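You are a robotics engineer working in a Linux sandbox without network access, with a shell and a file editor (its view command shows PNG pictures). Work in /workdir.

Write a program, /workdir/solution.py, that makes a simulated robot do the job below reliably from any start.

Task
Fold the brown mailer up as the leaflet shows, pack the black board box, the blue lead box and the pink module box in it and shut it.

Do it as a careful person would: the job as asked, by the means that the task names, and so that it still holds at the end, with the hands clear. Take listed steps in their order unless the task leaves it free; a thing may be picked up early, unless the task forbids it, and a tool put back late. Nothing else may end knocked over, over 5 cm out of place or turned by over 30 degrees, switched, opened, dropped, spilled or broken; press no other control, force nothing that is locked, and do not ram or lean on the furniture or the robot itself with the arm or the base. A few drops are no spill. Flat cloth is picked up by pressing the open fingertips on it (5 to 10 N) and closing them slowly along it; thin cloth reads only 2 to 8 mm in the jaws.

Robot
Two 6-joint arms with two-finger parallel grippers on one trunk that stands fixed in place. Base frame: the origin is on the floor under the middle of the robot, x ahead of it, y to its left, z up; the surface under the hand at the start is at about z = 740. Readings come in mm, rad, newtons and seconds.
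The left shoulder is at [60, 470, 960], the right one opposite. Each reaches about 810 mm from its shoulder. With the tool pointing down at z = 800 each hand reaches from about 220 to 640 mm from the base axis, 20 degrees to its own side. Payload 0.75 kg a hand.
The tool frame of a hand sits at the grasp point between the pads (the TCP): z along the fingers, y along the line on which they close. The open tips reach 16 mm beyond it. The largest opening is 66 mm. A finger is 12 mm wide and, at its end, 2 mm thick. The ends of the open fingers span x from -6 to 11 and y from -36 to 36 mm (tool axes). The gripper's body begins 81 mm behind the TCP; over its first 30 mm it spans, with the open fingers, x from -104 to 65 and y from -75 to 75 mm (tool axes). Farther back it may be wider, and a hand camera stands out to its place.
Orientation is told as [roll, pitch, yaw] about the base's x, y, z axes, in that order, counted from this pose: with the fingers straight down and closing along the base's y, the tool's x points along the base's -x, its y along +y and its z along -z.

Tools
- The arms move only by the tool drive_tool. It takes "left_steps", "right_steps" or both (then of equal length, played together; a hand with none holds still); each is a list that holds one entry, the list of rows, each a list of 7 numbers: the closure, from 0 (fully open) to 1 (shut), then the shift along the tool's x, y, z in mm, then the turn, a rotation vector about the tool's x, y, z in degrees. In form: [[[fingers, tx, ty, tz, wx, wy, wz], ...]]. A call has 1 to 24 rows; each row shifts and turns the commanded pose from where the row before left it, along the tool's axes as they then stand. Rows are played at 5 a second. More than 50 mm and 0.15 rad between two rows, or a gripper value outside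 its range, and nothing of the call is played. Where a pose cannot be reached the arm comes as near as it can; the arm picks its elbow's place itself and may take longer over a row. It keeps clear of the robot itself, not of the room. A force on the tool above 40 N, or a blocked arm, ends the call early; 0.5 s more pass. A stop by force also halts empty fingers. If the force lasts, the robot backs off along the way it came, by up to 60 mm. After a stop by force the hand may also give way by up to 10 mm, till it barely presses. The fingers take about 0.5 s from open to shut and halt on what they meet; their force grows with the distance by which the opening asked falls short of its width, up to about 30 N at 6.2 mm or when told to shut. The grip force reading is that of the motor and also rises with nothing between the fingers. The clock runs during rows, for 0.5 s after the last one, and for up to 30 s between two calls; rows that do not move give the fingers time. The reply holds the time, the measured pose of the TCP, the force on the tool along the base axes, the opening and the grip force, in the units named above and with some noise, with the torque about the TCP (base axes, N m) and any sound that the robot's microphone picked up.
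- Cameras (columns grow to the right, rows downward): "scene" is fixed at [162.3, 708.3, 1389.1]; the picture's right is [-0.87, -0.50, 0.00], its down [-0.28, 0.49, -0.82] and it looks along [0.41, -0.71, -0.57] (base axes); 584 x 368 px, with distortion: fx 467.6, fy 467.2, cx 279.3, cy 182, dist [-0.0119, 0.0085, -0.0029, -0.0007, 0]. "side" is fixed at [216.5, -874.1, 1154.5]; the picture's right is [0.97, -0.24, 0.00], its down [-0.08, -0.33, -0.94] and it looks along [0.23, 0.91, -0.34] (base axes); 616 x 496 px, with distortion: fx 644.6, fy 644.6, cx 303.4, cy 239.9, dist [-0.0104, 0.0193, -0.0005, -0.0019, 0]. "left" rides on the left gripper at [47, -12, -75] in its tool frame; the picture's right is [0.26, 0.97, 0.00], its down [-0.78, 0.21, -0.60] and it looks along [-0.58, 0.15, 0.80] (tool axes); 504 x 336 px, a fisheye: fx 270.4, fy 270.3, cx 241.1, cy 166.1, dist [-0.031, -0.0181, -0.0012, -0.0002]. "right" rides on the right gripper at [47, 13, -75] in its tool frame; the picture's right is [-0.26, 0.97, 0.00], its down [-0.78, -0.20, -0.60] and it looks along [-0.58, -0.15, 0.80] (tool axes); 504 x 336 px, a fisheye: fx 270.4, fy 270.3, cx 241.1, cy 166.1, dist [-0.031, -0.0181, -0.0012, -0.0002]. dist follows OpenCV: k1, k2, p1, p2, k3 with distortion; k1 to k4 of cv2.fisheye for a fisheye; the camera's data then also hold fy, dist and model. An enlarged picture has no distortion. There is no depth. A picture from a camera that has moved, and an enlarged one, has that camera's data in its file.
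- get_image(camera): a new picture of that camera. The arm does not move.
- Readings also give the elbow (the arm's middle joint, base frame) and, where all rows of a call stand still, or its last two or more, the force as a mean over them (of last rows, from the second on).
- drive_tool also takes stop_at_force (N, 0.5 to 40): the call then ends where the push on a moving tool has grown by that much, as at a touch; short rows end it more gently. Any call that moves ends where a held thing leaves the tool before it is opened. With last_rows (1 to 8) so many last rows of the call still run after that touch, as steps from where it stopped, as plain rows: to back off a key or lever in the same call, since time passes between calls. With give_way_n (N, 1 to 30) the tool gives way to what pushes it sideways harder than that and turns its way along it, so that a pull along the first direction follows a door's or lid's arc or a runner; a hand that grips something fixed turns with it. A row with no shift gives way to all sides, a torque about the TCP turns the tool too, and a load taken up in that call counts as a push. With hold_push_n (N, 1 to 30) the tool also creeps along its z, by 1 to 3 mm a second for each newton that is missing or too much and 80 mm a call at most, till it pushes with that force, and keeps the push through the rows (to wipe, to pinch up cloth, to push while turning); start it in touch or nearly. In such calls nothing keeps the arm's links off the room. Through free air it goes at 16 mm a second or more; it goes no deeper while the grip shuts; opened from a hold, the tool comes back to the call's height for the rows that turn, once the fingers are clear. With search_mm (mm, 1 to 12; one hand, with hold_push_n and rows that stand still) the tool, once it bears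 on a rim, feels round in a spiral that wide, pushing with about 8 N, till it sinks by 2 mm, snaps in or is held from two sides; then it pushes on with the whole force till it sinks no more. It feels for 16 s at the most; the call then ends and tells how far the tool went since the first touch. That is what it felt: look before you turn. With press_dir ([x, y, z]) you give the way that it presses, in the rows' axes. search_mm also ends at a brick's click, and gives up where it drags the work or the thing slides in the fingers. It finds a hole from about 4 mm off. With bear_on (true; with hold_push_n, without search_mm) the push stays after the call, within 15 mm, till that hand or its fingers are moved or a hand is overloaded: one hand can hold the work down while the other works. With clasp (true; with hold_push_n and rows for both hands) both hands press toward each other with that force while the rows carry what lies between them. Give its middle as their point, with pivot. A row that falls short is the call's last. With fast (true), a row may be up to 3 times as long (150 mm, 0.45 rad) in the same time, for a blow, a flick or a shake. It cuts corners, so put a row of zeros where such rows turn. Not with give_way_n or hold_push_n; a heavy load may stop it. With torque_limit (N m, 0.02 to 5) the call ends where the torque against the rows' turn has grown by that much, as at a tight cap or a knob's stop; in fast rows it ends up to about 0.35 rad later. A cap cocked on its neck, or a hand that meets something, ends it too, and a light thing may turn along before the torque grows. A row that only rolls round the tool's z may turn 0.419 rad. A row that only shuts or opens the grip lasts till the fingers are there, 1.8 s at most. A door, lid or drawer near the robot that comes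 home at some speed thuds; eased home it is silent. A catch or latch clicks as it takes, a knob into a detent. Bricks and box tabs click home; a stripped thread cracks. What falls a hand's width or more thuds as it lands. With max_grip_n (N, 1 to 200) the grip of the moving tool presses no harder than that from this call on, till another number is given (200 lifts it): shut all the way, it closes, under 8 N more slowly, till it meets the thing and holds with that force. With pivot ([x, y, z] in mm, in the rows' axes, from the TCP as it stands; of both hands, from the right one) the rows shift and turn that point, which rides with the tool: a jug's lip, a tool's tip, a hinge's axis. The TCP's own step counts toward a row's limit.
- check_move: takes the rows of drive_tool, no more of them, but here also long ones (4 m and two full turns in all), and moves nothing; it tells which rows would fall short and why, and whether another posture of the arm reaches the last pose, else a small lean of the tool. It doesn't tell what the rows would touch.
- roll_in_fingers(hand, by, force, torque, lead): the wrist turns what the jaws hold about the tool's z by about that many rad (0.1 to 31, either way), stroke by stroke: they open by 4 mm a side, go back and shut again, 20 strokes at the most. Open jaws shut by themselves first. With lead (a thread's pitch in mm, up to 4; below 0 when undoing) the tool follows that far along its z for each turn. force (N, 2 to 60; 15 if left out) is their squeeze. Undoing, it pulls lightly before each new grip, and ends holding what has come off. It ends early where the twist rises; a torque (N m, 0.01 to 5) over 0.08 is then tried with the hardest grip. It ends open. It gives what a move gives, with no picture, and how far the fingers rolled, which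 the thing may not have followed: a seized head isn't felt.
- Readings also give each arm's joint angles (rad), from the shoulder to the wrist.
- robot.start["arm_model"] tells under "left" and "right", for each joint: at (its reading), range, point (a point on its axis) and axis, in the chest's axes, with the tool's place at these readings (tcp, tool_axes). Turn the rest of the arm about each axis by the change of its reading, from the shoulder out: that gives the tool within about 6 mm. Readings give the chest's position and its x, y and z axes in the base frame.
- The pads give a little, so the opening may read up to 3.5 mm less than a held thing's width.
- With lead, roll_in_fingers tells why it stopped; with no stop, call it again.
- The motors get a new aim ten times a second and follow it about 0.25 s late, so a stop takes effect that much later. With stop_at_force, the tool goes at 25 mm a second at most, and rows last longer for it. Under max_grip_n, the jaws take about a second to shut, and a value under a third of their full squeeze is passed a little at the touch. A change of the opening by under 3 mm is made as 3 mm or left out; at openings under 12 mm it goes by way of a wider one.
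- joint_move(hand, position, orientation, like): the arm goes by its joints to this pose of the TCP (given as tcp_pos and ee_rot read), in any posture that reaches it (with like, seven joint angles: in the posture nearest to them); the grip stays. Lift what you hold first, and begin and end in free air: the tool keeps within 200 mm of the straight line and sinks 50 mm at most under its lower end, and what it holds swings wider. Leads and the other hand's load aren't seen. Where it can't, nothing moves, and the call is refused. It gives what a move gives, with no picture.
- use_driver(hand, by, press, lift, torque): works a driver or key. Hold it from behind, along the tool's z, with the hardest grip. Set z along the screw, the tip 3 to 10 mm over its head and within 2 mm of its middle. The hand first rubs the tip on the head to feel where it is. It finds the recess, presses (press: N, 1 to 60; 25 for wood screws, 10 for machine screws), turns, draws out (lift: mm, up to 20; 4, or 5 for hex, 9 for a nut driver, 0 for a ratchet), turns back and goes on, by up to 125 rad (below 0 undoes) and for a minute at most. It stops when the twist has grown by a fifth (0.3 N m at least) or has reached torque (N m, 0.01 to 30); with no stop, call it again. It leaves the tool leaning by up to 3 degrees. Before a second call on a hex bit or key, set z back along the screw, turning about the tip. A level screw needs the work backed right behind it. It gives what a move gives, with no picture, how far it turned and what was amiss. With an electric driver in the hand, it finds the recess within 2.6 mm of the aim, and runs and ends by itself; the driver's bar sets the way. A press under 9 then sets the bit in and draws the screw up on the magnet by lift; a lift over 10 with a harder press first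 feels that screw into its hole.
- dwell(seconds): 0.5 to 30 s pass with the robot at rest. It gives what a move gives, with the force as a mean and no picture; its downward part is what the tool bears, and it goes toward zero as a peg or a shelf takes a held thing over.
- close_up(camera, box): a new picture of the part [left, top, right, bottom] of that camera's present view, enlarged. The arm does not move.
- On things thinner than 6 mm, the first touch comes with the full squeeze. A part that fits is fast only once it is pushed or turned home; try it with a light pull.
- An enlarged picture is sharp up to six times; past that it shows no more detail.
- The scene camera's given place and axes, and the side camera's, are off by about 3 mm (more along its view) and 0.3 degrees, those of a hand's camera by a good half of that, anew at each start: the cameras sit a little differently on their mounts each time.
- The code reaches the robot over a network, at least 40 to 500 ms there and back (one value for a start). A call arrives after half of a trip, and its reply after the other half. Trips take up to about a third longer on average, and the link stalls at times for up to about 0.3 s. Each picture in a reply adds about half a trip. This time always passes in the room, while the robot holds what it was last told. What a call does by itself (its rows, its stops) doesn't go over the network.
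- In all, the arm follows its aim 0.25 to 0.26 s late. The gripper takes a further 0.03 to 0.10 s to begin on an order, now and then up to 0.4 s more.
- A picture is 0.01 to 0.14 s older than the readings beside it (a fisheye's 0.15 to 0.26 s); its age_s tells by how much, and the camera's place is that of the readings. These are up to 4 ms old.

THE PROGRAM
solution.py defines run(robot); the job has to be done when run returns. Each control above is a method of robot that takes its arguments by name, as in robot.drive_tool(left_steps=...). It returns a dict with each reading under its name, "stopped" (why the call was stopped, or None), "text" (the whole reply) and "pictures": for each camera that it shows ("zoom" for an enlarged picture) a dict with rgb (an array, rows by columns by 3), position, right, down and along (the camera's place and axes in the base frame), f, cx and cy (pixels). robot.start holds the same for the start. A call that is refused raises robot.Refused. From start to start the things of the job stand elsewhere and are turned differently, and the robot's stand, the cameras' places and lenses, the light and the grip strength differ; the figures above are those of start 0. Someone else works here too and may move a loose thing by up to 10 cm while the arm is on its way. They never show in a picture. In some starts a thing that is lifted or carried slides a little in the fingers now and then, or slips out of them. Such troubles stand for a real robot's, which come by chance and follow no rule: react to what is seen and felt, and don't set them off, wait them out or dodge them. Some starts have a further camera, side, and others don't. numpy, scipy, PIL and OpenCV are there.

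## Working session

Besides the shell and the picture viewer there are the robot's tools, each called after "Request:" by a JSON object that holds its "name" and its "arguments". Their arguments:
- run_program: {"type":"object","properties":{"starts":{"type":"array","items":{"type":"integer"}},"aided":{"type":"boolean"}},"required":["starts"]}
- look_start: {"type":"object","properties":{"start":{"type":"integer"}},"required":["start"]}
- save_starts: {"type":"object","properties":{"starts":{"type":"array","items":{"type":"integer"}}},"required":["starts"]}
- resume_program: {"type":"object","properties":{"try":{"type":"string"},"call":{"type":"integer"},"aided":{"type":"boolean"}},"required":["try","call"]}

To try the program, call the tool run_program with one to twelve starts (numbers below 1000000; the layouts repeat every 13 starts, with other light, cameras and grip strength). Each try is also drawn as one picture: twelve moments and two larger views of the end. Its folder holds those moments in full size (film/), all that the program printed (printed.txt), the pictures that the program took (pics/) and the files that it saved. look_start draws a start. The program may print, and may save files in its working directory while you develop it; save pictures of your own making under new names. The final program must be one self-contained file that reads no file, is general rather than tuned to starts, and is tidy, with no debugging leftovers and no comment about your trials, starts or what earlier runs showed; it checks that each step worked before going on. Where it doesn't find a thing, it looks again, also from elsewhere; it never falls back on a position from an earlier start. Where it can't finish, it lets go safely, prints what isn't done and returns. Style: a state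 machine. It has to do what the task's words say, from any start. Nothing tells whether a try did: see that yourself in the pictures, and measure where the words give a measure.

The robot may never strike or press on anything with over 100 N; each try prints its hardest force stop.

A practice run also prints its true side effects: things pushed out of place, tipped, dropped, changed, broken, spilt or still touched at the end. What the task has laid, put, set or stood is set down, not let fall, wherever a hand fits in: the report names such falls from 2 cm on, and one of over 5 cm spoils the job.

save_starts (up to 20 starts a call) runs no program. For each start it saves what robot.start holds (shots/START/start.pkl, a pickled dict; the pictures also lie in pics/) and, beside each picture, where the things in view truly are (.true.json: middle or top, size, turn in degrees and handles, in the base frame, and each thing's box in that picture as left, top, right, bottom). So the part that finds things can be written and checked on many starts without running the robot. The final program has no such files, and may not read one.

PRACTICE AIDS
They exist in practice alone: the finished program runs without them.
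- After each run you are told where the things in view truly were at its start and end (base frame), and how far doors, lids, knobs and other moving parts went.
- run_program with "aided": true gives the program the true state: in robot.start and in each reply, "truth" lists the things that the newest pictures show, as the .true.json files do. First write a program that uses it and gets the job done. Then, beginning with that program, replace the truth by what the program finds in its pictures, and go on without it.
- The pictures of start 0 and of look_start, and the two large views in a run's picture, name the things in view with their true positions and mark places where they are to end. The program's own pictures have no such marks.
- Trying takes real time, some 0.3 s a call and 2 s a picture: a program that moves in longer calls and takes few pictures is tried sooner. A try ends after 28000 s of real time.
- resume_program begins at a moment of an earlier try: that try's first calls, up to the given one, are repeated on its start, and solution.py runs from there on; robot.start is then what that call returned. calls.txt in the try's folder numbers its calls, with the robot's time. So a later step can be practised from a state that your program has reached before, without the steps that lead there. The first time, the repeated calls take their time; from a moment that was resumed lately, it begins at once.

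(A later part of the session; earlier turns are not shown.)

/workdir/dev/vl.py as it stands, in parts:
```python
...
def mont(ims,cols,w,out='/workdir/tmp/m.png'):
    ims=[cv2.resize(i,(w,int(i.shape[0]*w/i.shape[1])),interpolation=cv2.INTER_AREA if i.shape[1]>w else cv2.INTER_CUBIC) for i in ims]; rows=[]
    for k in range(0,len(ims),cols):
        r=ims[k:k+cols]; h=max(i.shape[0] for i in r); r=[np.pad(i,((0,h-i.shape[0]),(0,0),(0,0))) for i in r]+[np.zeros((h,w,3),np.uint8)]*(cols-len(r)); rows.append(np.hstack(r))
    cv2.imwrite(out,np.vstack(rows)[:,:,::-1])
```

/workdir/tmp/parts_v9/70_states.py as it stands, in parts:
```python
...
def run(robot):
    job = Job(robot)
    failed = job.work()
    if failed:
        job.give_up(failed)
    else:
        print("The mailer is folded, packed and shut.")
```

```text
truly, at the end (base frame, mm): brown mailer middle [416.0, -33.0, 741.0], turned -89.0 degrees; black board box middle [424.0, -84.0, 752.0], turned 3.0 degrees; brown mailer inside top [420.0, -33.0, 743.0], turned -89.0 degrees; blue lead box middle [412.0, 23.0, 753.0], turned -178.0 degrees; pink module box middle [421.0, -30.0, 760.0], turned -178.0 degrees; brown mailer right wall top middle [419.0, -133.0, 799.0], turned to 92.4 degrees (shut 90.0, open 0.0); brown mailer left wall top middle [414.0, 67.0, 799.0], turned to 93.8 degrees (shut 90.0, open 0.0); brown mailer right front ear middle [387.0, -134.0, 769.0], turned to 89.5 degrees (shut 90.0, open 0.0); brown mailer left front ear middle [382.0, 66.0, 769.0], turned to 89.7 degrees (shut 90.0, open 0.0); brown mailer right lid wing middle [419.0, -124.0, 776.0], turned to 91.4 degrees (shut 90.0, open 0.0); brown mailer right outer wall middle [419.0, -137.0, 771.0], turned to 89.5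 degrees (shut 90.0, open 0.0); brown mailer left lid wing middle [415.0, 58.0, 776.0], turned to 93.9 degrees (shut 90.0, open 0.0); brown mailer right inner wall middle [419.0, -129.0, 771.0], turned to 86.9 degrees (shut 90.0, open 0.0); brown mailer left outer wall middle [414.0, 70.0, 771.0], turned to 89.6 degrees (shut 90.0, open 0.0); brown mailer left inner wall middle [414.0, 63.0, 771.0], turned to 85.5 degrees (shut 90.0, open 0.0); brown mailer lid middle [417.0, -33.0, 797.0], turned to 91.5 degrees (shut 90.0, open 0.0)
truly, parts that move: brown mailer left outer wall turns from 90 (shut) to 0 (open) degrees: -0 at the start, -0.1 to 90.5 on the way, 89.6 at the end; brown mailer left wall top turns from 90 (shut) to 0 (open) degrees: 0 at the start, -1.3 to 98.5 on the way, 93.8 at the end; brown mailer left front ear turns from 90 (shut) to 0 (open) degrees: -0 at the start, -53.2 to 156.9 on the way, 89.7 at the end; brown mailer left inner wall turns from 90 (shut) to 0 (open) degrees: 0 at the start, -0.3 to 109.3 on the way, 85.5 at the end; brown mailer left back ear turns from 90 (shut) to 0 (open) degrees: 0 at the start, -76.5 to 148.6 on the way, 89.5 at the end; brown mailer front wall turns from 90 (shut) to 0 (open) degrees: 0 at the start, -0.2 to 154.8 on the way, 89.4 at the end; brown mailer back wall turns from 90 (shut) to 0 (open) degrees: -0 at the start, -0.1 to 161.6 on the way, 91.3 at the end; brown mailer left lid wing turns from 90 (shut) to 0 (open) degrees: 0 at the start, -0.2 to 157.2 on the way, 93.9 at the end
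The mailer is folded, packed and shut.

start 119: the program ran to its end; ended at 1748 s after 900 calls; force stops 0; side effects: none; picture: runs/093_start119/film.png
truly, at the start (base frame, mm): brown mailer middle [336.0, -128.0, 741.0], turned -59.0 degrees; black board box middle [342.0, -472.0, 749.0], turned 70.0 degrees; brown mailer inside top [339.0, -126.0, 743.0], turned -59.0 degrees; blue lead box middle [451.0, 279.0, 750.0], turned -8.0 degrees; pink module box middle [538.0, -341.0, 757.0], turned -135.0 degrees; brown mailer right inner wall middle [436.0, -298.0, 741.0], turned to 0.0 degrees (shut 90.0, open 0.0); brown mailer right front ear middle [327.0, -279.0, 741.0], turned to -0.0 degrees (shut 90.0, open 0.0); brown mailer right wall top middle [419.0, -270.0, 741.0], turned to 0.0 degrees (shut 90.0, open 0.0); brown mailer right outer wall middle [403.0, -242.0, 741.0], turned to -0.0 degrees (shut 90.0, open 0.0); brown mailer right back ear middle [471.0, -193.0, 741.0], turned to 0.0 degrees (shut 90.0, open 0.0); brown mailer front wall middle [262.0, -172.0, 741.0], turned to 0.0 degrees (shut 90.0, open 0.0); brown mailer left outer wall middle [268.0, -14.0, 741.0], turned to -0.0 degrees (shut 90.0, open 0.0); brown mailer left wall top middle [252.0, 14.0, 741.0], turned to 0.0 degrees (shut 90.0, open 0.0); brown mailer left back ear middle [344.0, 22.0, 741.0], turned to 0.0 degrees (shut 90.0, open 0.0); brown mailer left inner wall middle [235.0, 41.0, 741.0], turned to 0.0 degrees (shut 90.0, open 0.0); brown mailer left front ear middle [200.0, -64.0, 741.0], turned to -0.0 degrees (shut 90.0, open 0.0)
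truly, at the end (base frame, mm): brown mailer middle [408.0, -4.0, 741.0], turned -89.0 degrees; black board box middle [409.0, -54.0, 752.0], turned 2.0 degrees; brown mailer inside top [412.0, -4.0, 743.0], turned -89.0 degrees; blue lead box middle [414.0, 56.0, 753.0], turned -4.0 degrees; pink module box middle [413.0, 1.0, 760.0], turned 5.0 degrees; brown mailer left wall top middle [406.0, 96.0, 799.0], turned to 94.7 degrees (shut 90.0, open 0.0); brown mailer right wall top middle [411.0, -104.0, 799.0], turned to 92.5 degrees (shut 90.0, open 0.0); brown mailer left front ear middle [374.0, 95.0, 769.0], turned to 89.5 degrees (shut 90.0, open 0.0); brown mailer right front ear middle [379.0, -105.0, 769.0], turned to 89.5 degrees (shut 90.0, open 0.0); brown mailer left lid wing middle [407.0, 89.0, 776.0], turned to 88.7 degrees (shut 90.0, open 0.0); brown mailer left outer wall middle [406.0, 100.0, 771.0], turned to 89.6 degrees (shut 90.0, open 0.0); brown mailer left inner wall middle [406.0, 93.0, 770.0], turned to 84.7 degrees (shut 90.0, open 0.0); brown mailer right lid wing middle [411.0, -96.0, 776.0], turned to 88.9 degrees (shut 90.0, open 0.0); brown mailer right outer wall middle [411.0, -107.0, 771.0], turned to 89.5 degrees (shut 90.0, open 0.0); brown mailer right inner wall middle [411.0, -100.0, 771.0], turned to 86.7 degrees (shut 90.0, open 0.0); brown mailer lid middle [409.0, -4.0, 797.0], turned to 91.5 degrees (shut 90.0, open 0.0)
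truly, parts that move: brown mailer right inner wall turns from 90 (shut) to 0 (open) degrees: 0 at the start, -0.1 to 110.6 on the way, 86.7 at the end; brown mailer right front ear turns from 90 (shut) to 0 (open) degrees: -0 at the start, -72.4 to 151.6 on the way, 89.5 at the end; brown mailer right wall top turns from 90 (shut) to 0 (open) degrees: 0 at the start, -1.5 to 98.5 on the way, 92.5 at the end; brown mailer right outer wall turns from 90 (shut) to 0 (open) degrees: -0 at the start, -0.1 to 90.7 on the way, 89.5 at the end; brown mailer right back ear turns from 90 (shut) to 0 (open) degrees: 0 at the start, -73.7 to 149.5 on the way, 89.5 at the end; brown mailer front wall turns from 90 (shut) to 0 (open) degrees: 0 at the start, 0 to 160.7 on the way, 89.3 at the end; brown mailer left outer wall turns from 90 (shut) to 0 (open) degrees: -0 at the start, -2.8 to 90.6 on the way, 89.6 at the end; brown mailer left wall top turns from 90 (shut) to 0 (open) degrees: 0 at the start, -0.7 to 99 on the way, 94.7 at the end
The mailer is folded, packed and shut.

start 120: the program ran to its end; ended at 1723 s after 894 calls; force stops 0; side effects: none; picture: runs/093_start120/film.png
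truly, at the start (base frame, mm): brown mailer middle [319.0, -11.0, 741.0], turned -89.0 degrees; black board box middle [348.0, -380.0, 749.0], turned 141.0 degrees; brown mailer inside top [323.0, -11.0, 743.0], turned -89.0 degrees; blue lead box middle [452.0, 225.0, 750.0], turned -5.0 degrees; pink module box middle [465.0, -290.0, 757.0], turned -82.0 degrees; brown mailer left outer wall middle [318.0, 122.0, 741.0], turned to -0.0 degrees (shut 90.0, open 0.0); brown mailer left back ear middle [402.0, 115.0, 741.0], turned to 0.0 degrees (shut 90.0, open 0.0); brown mailer left wall top middle [318.0, 154.0, 741.0], turned to 0.0 degrees (shut 90.0, open 0.0); brown mailer left inner wall middle [317.0, 186.0, 741.0], turned to 0.0 degrees (shut 90.0, open 0.0); brown mailer left front ear middle [234.0, 113.0, 741.0], turned to -0.0 degrees (shut 90.0, open 0.0); brown mailer back wall middle [405.0, -10.0, 741.0], turned to -0.0 degrees (shut 90.0, open 0.0); brown mailer right inner wall middle [321.0, -208.0, 741.0], turned to 0.0 degrees (shut 90.0, open 0.0); brown mailer right wall top middle [321.0, -176.0, 741.0], turned to 0.0 degrees (shut 90.0, open 0.0); brown mailer left lid wing middle [488.0, 104.0, 741.0], turned to 0.0 degrees (shut 90.0, open 0.0); brown mailer front wall middle [234.0, -12.0, 741.0], turned to 0.0 degrees (shut 90.0, open 0.0); brown mailer right outer wall middle [320.0, -143.0, 741.0], turned to -0.0 degrees (shut 90.0, open 0.0)
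truly, at the end (base frame, mm): brown mailer middle [423.0, -11.0, 741.0], turned -88.0 degrees; black board box middle [427.0, -67.0, 752.0], turned -176.0 degrees; brown mailer inside top [427.0, -11.0, 743.0], turned -88.0 degrees; blue lead box middle [432.0, 43.0, 753.0], turned -2.0 degrees; pink module box middle [424.0, -10.0, 760.0], turned 6.0 degrees; brown mailer left wall top middle [419.0, 89.0, 799.0], turned to 93.8 degrees (shut 90.0, open 0.0); brown mailer right wall top middle [426.0, -111.0, 799.0], turned to 92.5 degrees (shut 90.0, open 0.0); brown mailer right front ear middle [395.0, -112.0, 769.0], turned to 89.5 degrees (shut 90.0, open 0.0); brown mailer left front ear middle [387.0, 88.0, 769.0], turned to 89.7 degrees (shut 90.0, open 0.0); brown mailer left lid wing middle [420.0, 80.0, 776.0], turned to 93.0 degrees (shut 90.0, open 0.0); brown mailer right lid wing middle [427.0, -103.0, 776.0], turned to 90.4 degrees (shut 90.0, open 0.0); brown mailer left outer wall middle [418.0, 92.0, 771.0], turned to 89.5 degrees (shut 90.0, open 0.0); brown mailer left inner wall middle [419.0, 85.0, 771.0], turned to 85.4 degrees (shut 90.0, open 0.0); brown mailer right outer wall middle [427.0, -114.0, 771.0], turned to 89.5 degrees (shut 90.0, open 0.0); brown mailer right inner wall middle [426.0, -107.0, 771.0], turned to 86.8 degrees (shut 90.0, open 0.0); brown mailer lid middle [423.0, -11.0, 797.0], turned to 91.5 degrees (shut 90.0, open 0.0)
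truly, parts that move: brown mailer left outer wall turns from 90 (shut) to 0 (open) degrees: -0 at the start, -0.1 to 90.6 on the way, 89.5 at the end; brown mailer left back ear turns from 90 (shut) to 0 (open) degrees: 0 at the start, -68.8 to 150.9 on the way, 89.5 at the end; brown mailer left wall top turns from 90 (shut) to 0 (open) degrees: 0 at the start, -0.7 to 98.7 on the way, 93.8 at the end; brown mailer left inner wall turns from 90 (shut) to 0 (open) degrees: 0 at the start, -0.1 to 107.8 on the way, 85.4 at the end; brown mailer left front ear turns from 90 (shut) to 0 (open) degrees: -0 at the start, -57.2 to 159.1 on the way, 89.7 at the end; brown mailer back wall turns from 90 (shut) to 0 (open) degrees: -0 at the start, -0.1 to 159.2 on the way, 91.3 at the end; brown mailer right inner wall turns from 90 (shut) to 0 (open) degrees: 0 at the start, -0.1 to 107.2 on the way, 86.8 at the end; brown mailer right wall top turns from 90 (shut) to 0 (open) degrees: 0 at the start, -0.2 to 98.8 on the way, 92.5 at the end
The mailer is folded, packed and shut.

start 121: the program ran to its end; ended at 2042 s after 960 calls; force stops 0; side effects: none; picture: runs/093_start121/film.png
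truly, at the start (base frame, mm): brown mailer middle [398.0, -119.0, 741.0], turned -111.0 degrees; black board box middle [574.0, -363.0, 749.0], turned -156.0 degrees; brown mailer inside top [401.0, -120.0, 743.0], turned -111.0 degrees; blue lead box middle [557.0, 314.0, 750.0], turned -136.0 degrees; pink module box middle [446.0, -351.0, 757.0], turned 108.0 degrees; brown mailer left front ear middle [363.0, 28.0, 741.0], turned to -0.0 degrees (shut 90.0, open 0.0); brown mailer left wall top middle [456.0, 35.0, 741.0], turned to 0.0 degrees (shut 90.0, open 0.0); brown mailer left inner wall middle [467.0, 65.0, 741.0], turned to 0.0 degrees (shut 90.0, open 0.0); brown mailer left outer wall middle [445.0, 5.0, 741.0], turned to -0.0 degrees (shut 90.0, open 0.0); brown mailer front wall middle [318.0, -89.0, 741.0], turned to 0.0 degrees (shut 90.0, open 0.0); brown mailer right outer wall middle [351.0, -243.0, 741.0], turned to -0.0 degrees (shut 90.0, open 0.0); brown mailer right wall top middle [339.0, -273.0, 741.0], turned to 0.0 degrees (shut 90.0, open 0.0); brown mailer right front ear middle [275.0, -206.0, 741.0], turned to -0.0 degrees (shut 90.0, open 0.0); brown mailer right inner wall middle [328.0, -303.0, 741.0], turned to 0.0 degrees (shut 90.0, open 0.0); brown mailer right back ear middle [432.0, -265.0, 741.0], turned to 0.0 degrees (shut 90.0, open 0.0); brown mailer left back ear middle [521.0, -32.0, 741.0], turned to 0.0 degrees (shut 90.0, open 0.0)
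truly, at the end (base frame, mm): brown mailer middle [411.0, -25.0, 741.0], turned -88.0 degrees; black board box middle [418.0, -79.0, 752.0], turned 8.0 degrees; brown mailer inside top [415.0, -25.0, 743.0], turned -88.0 degrees; blue lead box middle [414.0, 31.0, 753.0], turned -179.0 degrees; pink module box middle [413.0, -24.0, 760.0], turned -177.0 degrees; brown mailer left wall top middle [406.0, 75.0, 799.0], turned to 93.5 degrees (shut 90.0, open 0.0); brown mailer right wall top middle [415.0, -125.0, 799.0], turned to 93.5 degrees (shut 90.0, open 0.0); brown mailer right front ear middle [383.0, -126.0, 769.0], turned to 89.5 degrees (shut 90.0, open 0.0); brown mailer left front ear middle [374.0, 74.0, 769.0], turned to 89.6 degrees (shut 90.0, open 0.0); brown mailer left lid wing middle [407.0, 66.0, 776.0], turned to 91.8 degrees (shut 90.0, open 0.0); brown mailer right lid wing middle [415.0, -117.0, 776.0], turned to 88.9 degrees (shut 90.0, open 0.0); brown mailer left outer wall middle [406.0, 78.0, 771.0], turned to 89.5 degrees (shut 90.0, open 0.0); brown mailer left inner wall middle [406.0, 71.0, 771.0], turned to 85.8 degrees (shut 90.0, open 0.0); brown mailer right outer wall middle [415.0, -128.0, 771.0], turned to 89.5 degrees (shut 90.0, open 0.0); brown mailer right inner wall middle [415.0, -121.0, 771.0], turned to 85.8 degrees (shut 90.0, open 0.0); brown mailer lid middle [411.0, -25.0, 797.0], turned to 91.5 degrees (shut 90.0, open 0.0)
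truly, parts that move: brown mailer left front ear turns from 90 (shut) to 0 (open) degrees: -0 at the start, -77.1 to 157.1 on the way, 89.6 at the end; brown mailer left wall top turns from 90 (shut) to 0 (open) degrees: 0 at the start, -0.8 to 98.8 on the way, 93.5 at the end; brown mailer left inner wall turns from 90 (shut) to 0 (open) degrees: 0 at the start, -0.1 to 109.5 on the way, 85.8 at the end; brown mailer left outer wall turns from 90 (shut) to 0 (open) degrees: -0 at the start, -0.1 to 90.5 on the way, 89.5 at the end; brown mailer front wall turns from 90 (shut) to 0 (open) degrees: 0 at the start, -0.1 to 162.1 on the way, 89.4 at the end; brown mailer right outer wall turns from 90 (shut) to 0 (open) degrees: -0 at the start, -0 to 90.5 on the way, 89.5 at the end; brown mailer right wall top turns from 90 (shut) to 0 (open) degrees: 0 at the start, -0.3 to 98.9 on the way, 93.5 at the end; brown mailer right front ear turns from 90 (shut) to 0 (open) degrees: -0 at the start, -77.1 to 153.2 on the way, 89.5 at the end
The mailer is folded, packed and shut.

start 122: the program ran to its end; ended at 1772 s after 824 calls; force stops 0; side effects: none; picture: runs/093_start122/film.png
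truly, at the start (base frame, mm): brown mailer middle [322.0, 14.0, 741.0], turned -84.0 degrees; black board box middle [491.0, -435.0, 749.0], turned 21.0 degrees; brown mailer inside top [326.0, 15.0, 743.0], turned -84.0 degrees; blue lead box middle [567.0, 263.0, 750.0], turned -77.0 degrees; pink module box middle [413.0, -306.0, 757.0], turned 126.0 degrees; brown mailer right inner wall middle [342.0, -181.0, 741.0], turned to 0.0 degrees (shut 90.0, open 0.0); brown mailer right wall top middle [339.0, -150.0, 741.0], turned to 0.0 degrees (shut 90.0, open 0.0); brown mailer right outer wall middle [335.0, -118.0, 741.0], turned to -0.0 degrees (shut 90.0, open 0.0); brown mailer left outer wall middle [308.0, 146.0, 741.0], turned to -0.0 degrees (shut 90.0, open 0.0); brown mailer back wall middle [407.0, 23.0, 741.0], turned to -0.0 degrees (shut 90.0, open 0.0); brown mailer left back ear middle [393.0, 147.0, 741.0], turned to 0.0 degrees (shut 90.0, open 0.0); brown mailer right back ear middle [418.0, -101.0, 741.0], turned to 0.0 degrees (shut 90.0, open 0.0); brown mailer left wall top middle [305.0, 178.0, 741.0], turned to 0.0 degrees (shut 90.0, open 0.0); brown mailer front wall middle [237.0, 6.0, 741.0], turned to 0.0 degrees (shut 90.0, open 0.0); brown mailer left front ear middle [225.0, 130.0, 741.0], turned to -0.0 degrees (shut 90.0, open 0.0); brown mailer right front ear middle [251.0, -118.0, 741.0], turned to -0.0 degrees (shut 90.0, open 0.0)
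truly, at the end (base frame, mm): brown mailer middle [409.0, -20.0, 741.0], turned -86.0 degrees; black board box middle [419.0, -71.0, 752.0], turned 8.0 degrees; brown mailer inside top [413.0, -20.0, 743.0], turned -86.0 degrees; blue lead box middle [413.0, 35.0, 753.0], turned 179.0 degrees; pink module box middle [421.0, -13.0, 760.0], turned -175.0 degrees; brown mailer left wall top middle [402.0, 80.0, 799.0], turned to 93.4 degrees (shut 90.0, open 0.0); brown mailer right wall top middle [417.0, -120.0, 799.0], turned to 92.5 degrees (shut 90.0, open 0.0); brown mailer left front ear middle [370.0, 77.0, 769.0], turned to 89.6 degrees (shut 90.0, open 0.0); brown mailer right front ear middle [385.0, -122.0, 769.0], turned to 89.5 degrees (shut 90.0, open 0.0); brown mailer left lid wing middle [403.0, 71.0, 776.0], turned to 91.9 degrees (shut 90.0, open 0.0); brown mailer left outer wall middle [402.0, 83.0, 771.0], turned to 89.5 degrees (shut 90.0, open 0.0); brown mailer left inner wall middle [402.0, 76.0, 771.0], turned to 85.9 degrees (shut 90.0, open 0.0); brown mailer right lid wing middle [417.0, -110.0, 776.0], turned to 94.2 degrees (shut 90.0, open 0.0); brown mailer right outer wall middle [417.0, -123.0, 771.0], turned to 89.5 degrees (shut 90.0, open 0.0); brown mailer right inner wall middle [417.0, -116.0, 771.0], turned to 86.8 degrees (shut 90.0, open 0.0); brown mailer lid middle [410.0, -20.0, 797.0], turned to 91.3 degrees (shut 90.0, open 0.0)
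truly, parts that move: brown mailer right inner wall turns from 90 (shut) to 0 (open) degrees: 0 at the start, -0.1 to 110.1 on the way, 86.8 at the end; brown mailer right wall top turns from 90 (shut) to 0 (open) degrees: 0 at the start, -0.3 to 99.1 on the way, 92.5 at the end; brown mailer right outer wall turns from 90 (shut) to 0 (open) degrees: -0 at the start, -0.1 to 90.5 on the way, 89.5 at the end; brown mailer left outer wall turns from 90 (shut) to 0 (open) degrees: -0 at the start, -0.8 to 90.6 on the way, 89.5 at the end; brown mailer back wall turns from 90 (shut) to 0 (open) degrees: -0 at the start, -0.1 to 160.1 on the way, 91.3 at the end; brown mailer left back ear turns from 90 (shut) to 0 (open) degrees: 0 at the start, -71.7 to 148 on the way, 89.5 at the end; brown mailer right back ear turns from 90 (shut) to 0 (open) degrees: 0 at the start, -71.7 to 153.6 on the way, 89.5 at the end; brown mailer left wall top turns from 90 (shut) to 0 (open) degrees: 0 at the start, -0.8 to 99.2 on the way, 93.4 at the end
The mailer is folded, packed and shut.

start 123: the program ran to its end; ended at 2172 s after 908 calls; force stops 0; side effects: none; picture: runs/093_start123/film.png
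truly, at the start (base frame, mm): brown mailer middle [334.0, -59.0, 741.0], turned -94.0 degrees; black board box middle [514.0, -387.0, 749.0], turned -41.0 degrees; brown mailer inside top [338.0, -59.0, 743.0], turned -94.0 degrees; blue lead box middle [586.0, 242.0, 750.0], turned 13.0 degrees; pink module box middle [663.0, -162.0, 757.0], turned -165.0 degrees; brown mailer right wall top middle [323.0, -224.0, 741.0], turned to 0.0 degrees (shut 90.0, open 0.0); brown mailer right outer wall middle [325.0, -191.0, 741.0], turned to -0.0 degrees (shut 90.0, open 0.0); brown mailer right back ear middle [410.0, -189.0, 741.0], turned to 0.0 degrees (shut 90.0, open 0.0); brown mailer right inner wall middle [321.0, -255.0, 741.0], turned to 0.0 degrees (shut 90.0, open 0.0); brown mailer left outer wall middle [343.0, 73.0, 741.0], turned to -0.0 degrees (shut 90.0, open 0.0); brown mailer left wall top middle [345.0, 105.0, 741.0], turned to 0.0 degrees (shut 90.0, open 0.0); brown mailer left inner wall middle [347.0, 137.0, 741.0], turned to 0.0 degrees (shut 90.0, open 0.0); brown mailer left back ear middle [426.0, 60.0, 741.0], turned to 0.0 degrees (shut 90.0, open 0.0); brown mailer right front ear middle [242.0, -178.0, 741.0], turned to -0.0 degrees (shut 90.0, open 0.0); brown mailer left front ear middle [258.0, 71.0, 741.0], turned to -0.0 degrees (shut 90.0, open 0.0); brown mailer right lid wing middle [496.0, -183.0, 741.0], turned to 0.0 degrees (shut 90.0, open 0.0)
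truly, at the end (base frame, mm): brown mailer middle [403.0, -19.0, 741.0], turned -88.0 degrees; black board box middle [411.0, -70.0, 752.0], turned 5.0 degrees; brown mailer inside top [407.0, -19.0, 743.0], turned -88.0 degrees; blue lead box middle [405.0, 37.0, 753.0], turned -1.0 degrees; pink module box middle [405.0, -17.0, 760.0], turned -178.0 degrees; brown mailer right wall top middle [407.0, -119.0, 799.0], turned to 92.3 degrees (shut 90.0, open 0.0); brown mailer left wall top middle [399.0, 81.0, 799.0], turned to 93.7 degrees (shut 90.0, open 0.0); brown mailer right front ear middle [375.0, -120.0, 769.0], turned to 89.5 degrees (shut 90.0, open 0.0); brown mailer left front ear middle [367.0, 80.0, 769.0], turned to 89.6 degrees (shut 90.0, open 0.0); brown mailer right lid wing middle [407.0, -110.0, 776.0], turned to 92.0 degrees (shut 90.0, open 0.0); brown mailer left lid wing middle [400.0, 72.0, 776.0], turned to 93.8 degrees (shut 90.0, open 0.0); brown mailer right outer wall middle [407.0, -122.0, 771.0], turned to 89.5 degrees (shut 90.0, open 0.0); brown mailer right inner wall middle [406.0, -115.0, 771.0], turned to 87.0 degrees (shut 90.0, open 0.0); brown mailer left outer wall middle [399.0, 84.0, 771.0], turned to 89.5 degrees (shut 90.0, open 0.0); brown mailer left inner wall middle [399.0, 77.0, 771.0], turned to 85.6 degrees (shut 90.0, open 0.0); brown mailer lid middle [403.0, -19.0, 797.0], turned to 91.5 degrees (shut 90.0, open 0.0)
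truly, parts that move: brown mailer right wall top turns from 90 (shut) to 0 (open) degrees: 0 at the start, -0.3 to 98.8 on the way, 92.3 at the end; brown mailer right outer wall turns from 90 (shut) to 0 (open) degrees: -0 at the start, -0.1 to 90.5 on the way, 89.5 at the end; brown mailer right back ear turns from 90 (shut) to 0 (open) degrees: 0 at the start, -72.1 to 151.5 on the way, 89.5 at the end; brown mailer right inner wall turns from 90 (shut) to 0 (open) degrees: 0 at the start, 0 to 109.3 on the way, 87 at the end; brown mailer left outer wall turns from 90 (shut) to 0 (open) degrees: -0 at the start, -2.3 to 90.6 on the way, 89.5 at the end; brown mailer left wall top turns from 90 (shut) to 0 (open) degrees: 0 at the start, -0.8 to 99.1 on the way, 93.7 at the end; brown mailer left inner wall turns from 90 (shut) to 0 (open) degrees: 0 at the start, -0.1 to 109.4 on the way, 85.6 at the end; brown mailer left back ear turns from 90 (shut) to 0 (open) degrees: 0 at the start, -72.1 to 152.1 on the way, 89.5 at the end
The mailer is folded, packed and shut.

start 125: the program ran to its end; ended at 2095 s after 1031 calls; force stops 0; side effects: none; picture: runs/093_start125/film.png
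truly, at the start (base frame, mm): brown mailer middle [357.0, -28.0, 741.0], turned -60.0 degrees; black board box middle [362.0, -307.0, 749.0], turned -28.0 degrees; brown mailer inside top [360.0, -26.0, 743.0], turned -60.0 degrees; blue lead box middle [461.0, 249.0, 750.0], turned -11.0 degrees; pink module box middle [526.0, -339.0, 757.0], turned 49.0 degrees; brown mailer left back ear middle [366.0, 122.0, 741.0], turned to 0.0 degrees (shut 90.0, open 0.0); brown mailer left outer wall middle [290.0, 86.0, 741.0], turned to -0.0 degrees (shut 90.0, open 0.0); brown mailer left wall top middle [273.0, 114.0, 741.0], turned to 0.0 degrees (shut 90.0, open 0.0); brown mailer right inner wall middle [456.0, -198.0, 741.0], turned to 0.0 degrees (shut 90.0, open 0.0); brown mailer left inner wall middle [257.0, 142.0, 741.0], turned to 0.0 degrees (shut 90.0, open 0.0); brown mailer left lid wing middle [446.0, 156.0, 741.0], turned to 0.0 degrees (shut 90.0, open 0.0); brown mailer back wall middle [431.0, 15.0, 741.0], turned to -0.0 degrees (shut 90.0, open 0.0); brown mailer right wall top middle [440.0, -170.0, 741.0], turned to 0.0 degrees (shut 90.0, open 0.0); brown mailer left front ear middle [221.0, 37.0, 741.0], turned to -0.0 degrees (shut 90.0, open 0.0); brown mailer right front ear middle [347.0, -178.0, 741.0], turned to -0.0 degrees (shut 90.0, open 0.0); brown mailer lid middle [503.0, 58.0, 741.0], turned to -0.0 degrees (shut 90.0, open 0.0)
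truly, at the end (base frame, mm): brown mailer middle [412.0, -27.0, 741.0], turned -89.0 degrees; black board box middle [422.0, -77.0, 752.0], turned 1.0 degrees; brown mailer inside top [416.0, -27.0, 743.0], turned -89.0 degrees; blue lead box middle [420.0, 37.0, 753.0], turned -1.0 degrees; pink module box middle [418.0, -19.0, 760.0], turned -175.0 degrees; brown mailer right wall top middle [414.0, -128.0, 799.0], turned to 92.4 degrees (shut 90.0, open 0.0); brown mailer left wall top middle [410.0, 73.0, 800.0], turned to 83.1 degrees (shut 90.0, open 0.0); brown mailer right front ear middle [382.0, -128.0, 769.0], turned to 89.5 degrees (shut 90.0, open 0.0); brown mailer left front ear middle [378.0, 72.0, 769.0], turned to 89.5 degrees (shut 90.0, open 0.0); brown mailer right lid wing middle [414.0, -120.0, 776.0], turned to 89.3 degrees (shut 90.0, open 0.0); brown mailer right outer wall middle [414.0, -131.0, 771.0], turned to 89.5 degrees (shut 90.0, open 0.0); brown mailer right inner wall middle [414.0, -124.0, 771.0], turned to 86.9 degrees (shut 90.0, open 0.0); brown mailer left lid wing middle [411.0, 64.0, 776.0], turned to 91.3 degrees (shut 90.0, open 0.0); brown mailer left inner wall middle [410.0, 69.0, 772.0], turned to 96.2 degrees (shut 90.0, open 0.0); brown mailer left outer wall middle [410.0, 76.0, 771.0], turned to 89.6 degrees (shut 90.0, open 0.0); brown mailer lid middle [413.0, -27.0, 797.0], turned to 91.5 degrees (shut 90.0, open 0.0)
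truly, parts that move: brown mailer left back ear turns from 90 (shut) to 0 (open) degrees: 0 at the start, -75.3 to 148.2 on the way, 89.5 at the end; brown mailer left outer wall turns from 90 (shut) to 0 (open) degrees: -0 at the start, -0.6 to 90.4 on the way, 89.6 at the end; brown mailer left wall top turns from 90 (shut) to 0 (open) degrees: 0 at the start, -0.9 to 97.8 on the way, 83.1 at the end; brown mailer right inner wall turns from 90 (shut) to 0 (open) degrees: 0 at the start, -0.2 to 110.4 on the way, 86.9 at the end; brown mailer left inner wall turns from 90 (shut) to 0 (open) degrees: 0 at the start, -0.3 to 110.4 on the way, 96.2 at the end; brown mailer left lid wing turns from 90 (shut) to 0 (open) degrees: 0 at the start, 0 to 152.8 on the way, 91.3 at the end; brown mailer back wall turns from 90 (shut) to 0 (open) degrees: -0 at the start, -0.1 to 161.3 on the way, 91.3 at the end; brown mailer right wall top turns from 90 (shut) to 0 (open) degrees: 0 at the start, -0.8 to 98.8 on the way, 92.4 at the end
trouble: the side flap has stayed flat
trouble: the side flap has stayed flat
The mailer is folded, packed and shut.
```

```bash
cd /workdir && cat dev/mont.py | head -20; ls runs/093_start113/pics | grep png | tail -130 | tr '\n' ' '; awk '$1>=860 {printf "%s:%d%s ", $1,$2,substr($4,1,2)}' runs/093_start113/calls.txt
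```

```text
import sys,cv2,numpy as np,glob,os
# usage: mont.py cols width files...
cols=int(sys.argv[1]); W=int(sys.argv[2]); fs=[]
for a in sys.argv[3:]: fs+=sorted(glob.glob(a))
ims=[]
for f in fs:
    i=cv2.imread(f); i=cv2.resize(i,(W,int(i.shape[0]*W/i.shape[1])),interpolation=cv2.INTER_AREA if W<i.shape[1] else cv2.INTER_CUBIC)
    cv2.putText(i,os.path.basename(f)[:-4],(4,14),0,0.5,(0,255,255),1); ims.append(i)
rows=[]
for a in range(0,len(ims),cols):
    r=ims[a:a+cols]; H=max(i.shape[0] for i in r)
    r=[np.pad(i,((0,H-i.shape[0]),(0,0),(0,0))) for i in r]+[np.zeros((H,W,3),np.uint8)]*(cols-len(r))
    rows.append(np.hstack(r))
cv2.imwrite('/workdir/tmp/m.png',np.vstack(rows))
580_right.png 581_zoom.png 582_zoom.png 595_left.png 597_left.png 598_zoom.png 599_zoom.png 616_left.png 618_left.png 619_zoom.png 620_zoom.png 647_left.png 648_right.png 650_left.png 651_right.png 652_zoom.png 653_zoom.png 659_right.png 663_right.png 679_left.png 680_right.png 681_zoom.png 682_zoom.png 692_right.png 696_left.png 697_right.png 699_left.png 700_right.png 701_zoom.png 702_zoom.png 708_left.png 712_left.png 728_left.png 729_right.png 730_zoom.png 731_zoom.png 740_left.png 745_left.png 746_right.png 748_left.png 749_right.png 750_zoom.png 751_zoom.png 754_left.png 755_right.png 756_zoom.png 757_zoom.png 770_right.png 775_right.png 780_left.png 782_left.png 787_right.png 789_right.png 794_left.png 795_right.png 796_scene.png 797_side.png 802_right.png 807_right.png 824_left.png 825_right.png 826_zoom.png 827_zoom.png 836_right.png 840_left.png 841_right.png 843_left.png 844_right.png 845_zoom.png 846_zoom.png 849_left.png 850_right.png 851_zoom.png 852_zoom.png 859_left.png 860_right.png 861_zoom.png 862_zoom.png 874_left.png 875_right.png 877_left.png 878_right.png 879_zoom.png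 880_zoom.png 883_left.png 884_right.png 885_zoom.png 886_zoom.png 892_left.png 893_right.png 894_zoom.png 895_zoom.png 908_left.png 909_right.png 911_left.png 912_right.png 913_zoom.png 914_zoom.png 916_left.png 917_right.png 918_zoom.png 919_zoom.png 924_left.png 925_right.png 926_zoom.png 927_zoom.png 946_left.png 947_right.png 949_left.png 950_right.png 951_zoom.png 952_zoom.png 954_left.png 955_right.png 956_zoom.png 957_zoom.png 963_left.png 964_right.png 965_zoom.png 966_zoom.png 985_left.png 986_right.png 988_left.png 989_right.png 990_zoom.png 991_zoom.png 993_left.png 994_right.png 995_zoom.png 996_zoom.png 860:1620dr 861:1622dr 862:1622ge 863:1622ge 864:1622cl 865:1622cl 866:1629dr 867:1629dr 868:1630dr 869:1631dr 870:1632dr 871:1633dr 872:1634dr 873:1635dr 874:1637dr 875:1639dr 876:1640dr 877:1643dr 878:1645dr 879:1647dr 880:1648dr 881:1649dr 882:1653dr 883:1653ge 884:1654ge 885:1656dr 886:1656ge 887:1656ge 888:1656cl 889:1656cl 890:1669dr 891:1669ge 892:1670ge 893:1670cl 894:1670cl 895:1673dr 896:1674dr 897:1675dr 898:1676dr 899:1678dr 900:1678ge 901:1678ge 902:1678cl 903:1678cl 904:1685dr 905:1685dr 906:1686dr 907:1687dr 908:1689dr 909:1689dr 910:1690dr 911:1691dr 912:1692dr 913:1694dr 914:1696dr 915:1697dr 916:1699dr 917:1701dr 918:1703dr 919:1704dr 920:1705dr 921:1710dr 922:1710ge 923:1710ge 924:1712dr 925:1712ge 926:1712ge 927:1712cl 928:1712cl 929:1725dr 930:1725ge 931:1726ge 932:1726cl 933:1726cl 934:1729dr 935:1730dr 936:1731dr 937:1732dr 938:1733dr 939:1733ge 940:1733ge 941:1733cl 942:1734cl 943:1737dr 944:1737ge 945:1737ge 946:1738cl 947:1738cl 948:1741dr 949:1742dr 950:1742dr 951:1743dr 952:1745dr 953:1745ge 954:1745ge 955:1745cl 956:1745cl 957:1748dr 958:1750dr 959:1752dr 960:1752ge 961:1752ge 962:1754dr 963:1754ge 964:1755ge 965:1755cl 966:1755cl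 967:1759dr 968:1759ge 969:1759ge 970:1759cl 971:1759cl 972:1763dr 973:1764dr 974:1764dr 975:1765dr 976:1767dr 977:1767ge 978:1767ge 979:1767cl 980:1767cl 981:1773dr 982:1774dr 983:1775dr 984:1776dr 985:1777dr 986:1778dr 987:1779dr 988:1780dr 989:1786dr 990:1788dr 991:1803dw 992:1807dr 993:1812dr 994:1813dr 995:1813ge 996:1815dr 997:1815ge 998:1815cl 999:1815cl 1000:1826dr 1001:1826dr 1002:1827dr 1003:1828dr 1004:1830dr 1005:1832dr 1006:1835dr 1007:1837dr 1008:1839dr 1009:1841dr 1010:1843dr 1011:1859dw 1012:1861dr 1013:1865dr 1014:1865ge 1015:1865ge 1016:1867dr 1017:1867ge 1018:1867ge 1019:1867cl 1020:1868cl 1021:1877dr 1022:1877ge 1023:1877ge 1024:1878cl 1025:1878cl 1026:1881dr 1027:1881dr 1028:1882dr 1029:1883dr 1030:1885dr 1031:1885ge 1032:1885ge 1033:1885cl 1034:1885cl 1035:1891dr 1036:1891dr 1037:1892dr 1038:1893dr 1039:1895dr 1040:1897dr 1041:1899dr 1042:1901dr 1043:1903dr 1044:1905dr 1045:1907dr 1046:1923dw 1047:1925dr 1048:1929dr 1049:1929ge 1050:1929ge 1051:1931dr 1052:1931ge 1053:1932ge 1054:1932cl 1055:1932cl 
```

View /workdir/runs/093_start113/film.png

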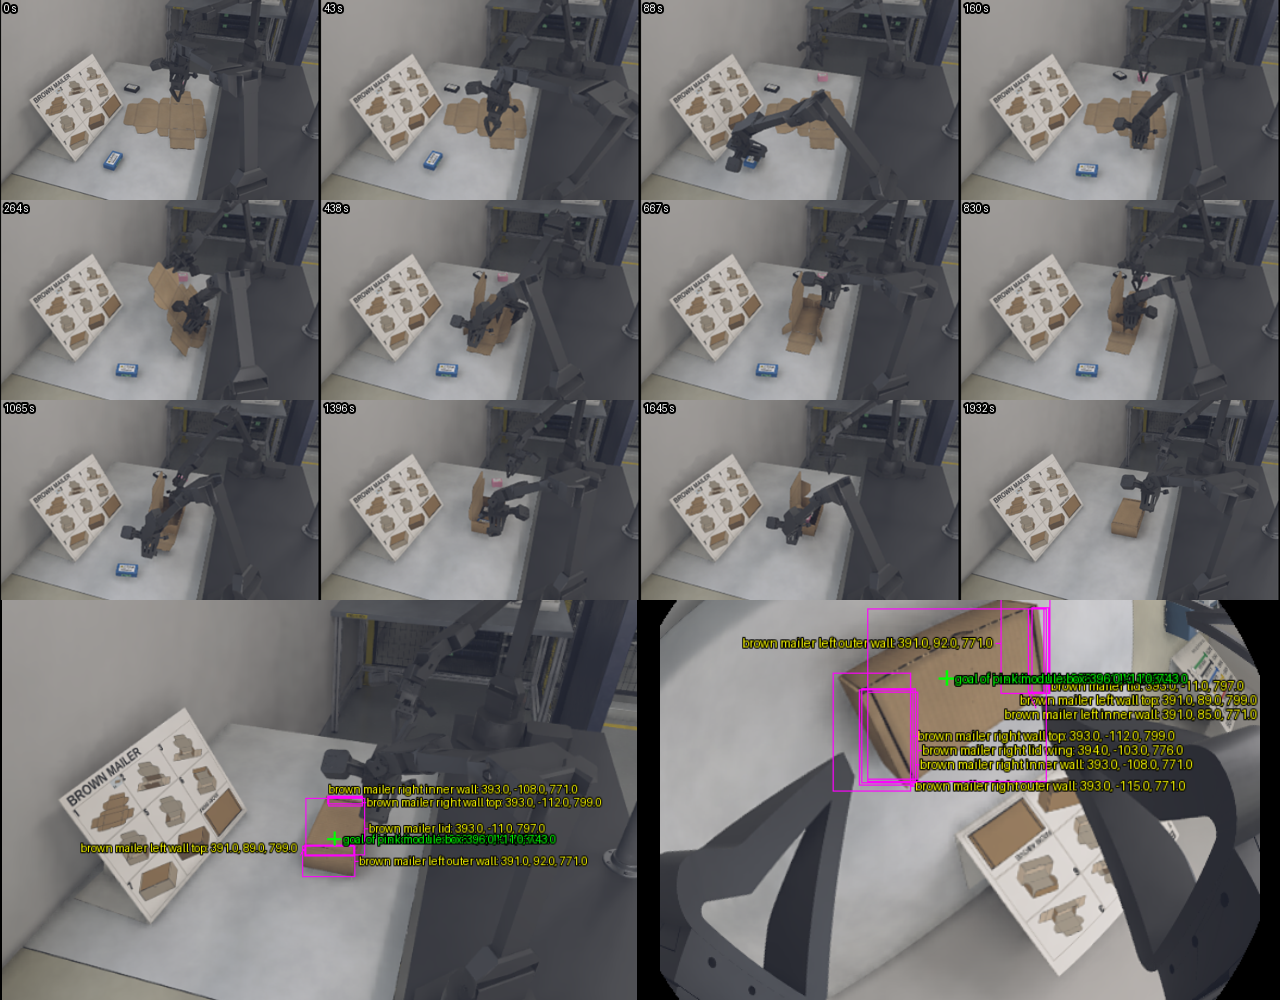

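```bash
cd /workdir && ls runs/093_start113/pics | grep png | grep "^1[01][0-9][0-9]_" | tr '\n' ' '; P=runs/093_start113/pics; python3 dev/mont.py 4 400 $P/{731,751,827,846,880,914,927,952,966,991}_zoom.png $P/10[0-9][0-9]_zoom.png >/dev/null; python3 - <<'E'
import glob,subprocess
P='/workdir/runs/093_start113/pics/'
z=sorted(glob.glob(P+'*_zoom.png'),key=lambda f:int(f.split('/')[-1].split('_')[0]))
z=[f for f in z if int(f.split('/')[-1].split('_')[0])>=750][::2]
print(len(z))
subprocess.run(['python3','/workdir/dev/mont.py','6','260',*z])
E
```

```text
1003_left.png 1004_right.png 1005_zoom.png 1006_zoom.png 1008_left.png 1009_right.png 1010_zoom.png 1011_zoom.png 1017_left.png 1018_right.png 1019_zoom.png 1020_zoom.png 1024_left.png 1025_right.png 1027_left.png 1028_right.png 1029_zoom.png 1030_zoom.png 1032_left.png 1033_right.png 1034_zoom.png 1035_zoom.png 1041_left.png 1042_right.png 1043_zoom.png 1044_zoom.png 1059_right.png 1061_right.png 1062_zoom.png 1063_zoom.png 1079_left.png 1080_right.png 1082_left.png 1083_right.png 1084_zoom.png 1085_zoom.png 1087_left.png 1088_right.png 1089_zoom.png 1090_zoom.png 1096_left.png 1097_right.png 1098_zoom.png 1099_zoom.png 1115_left.png 1116_right.png 1118_left.png 1119_right.png 1120_zoom.png 1121_zoom.png 28
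```

View /workdir/tmp/m.png

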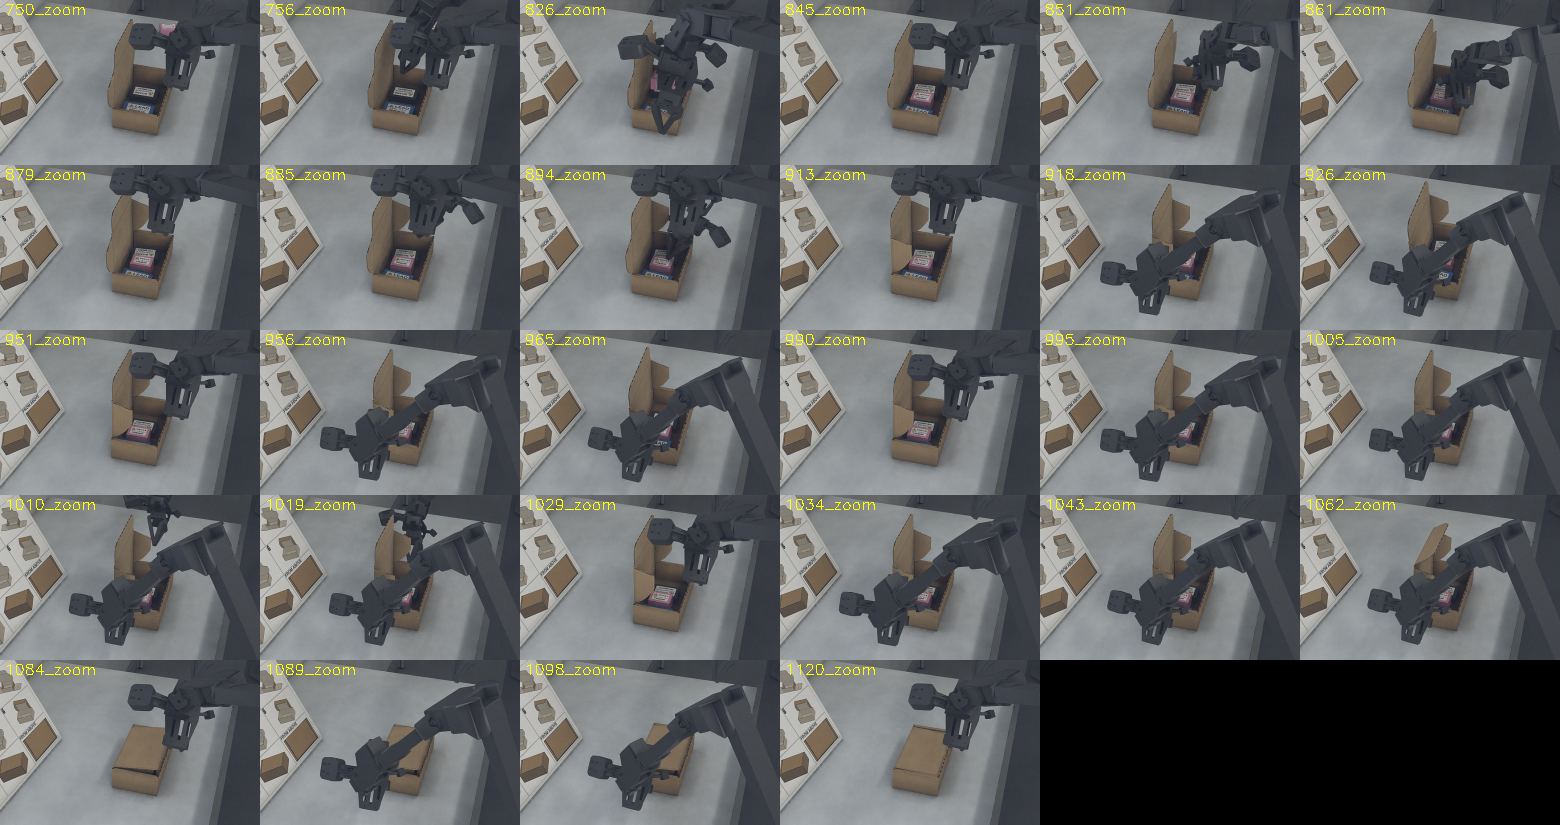

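```bash
cd /workdir && P=runs/093_start113/pics; python3 dev/mont.py 4 400 $P/{692_right,740_left,755_right,770_right,825_right,836_right,840_left,859_left,874_left,893_right,946_left,947_right}.png
```

```text
(no output)
```

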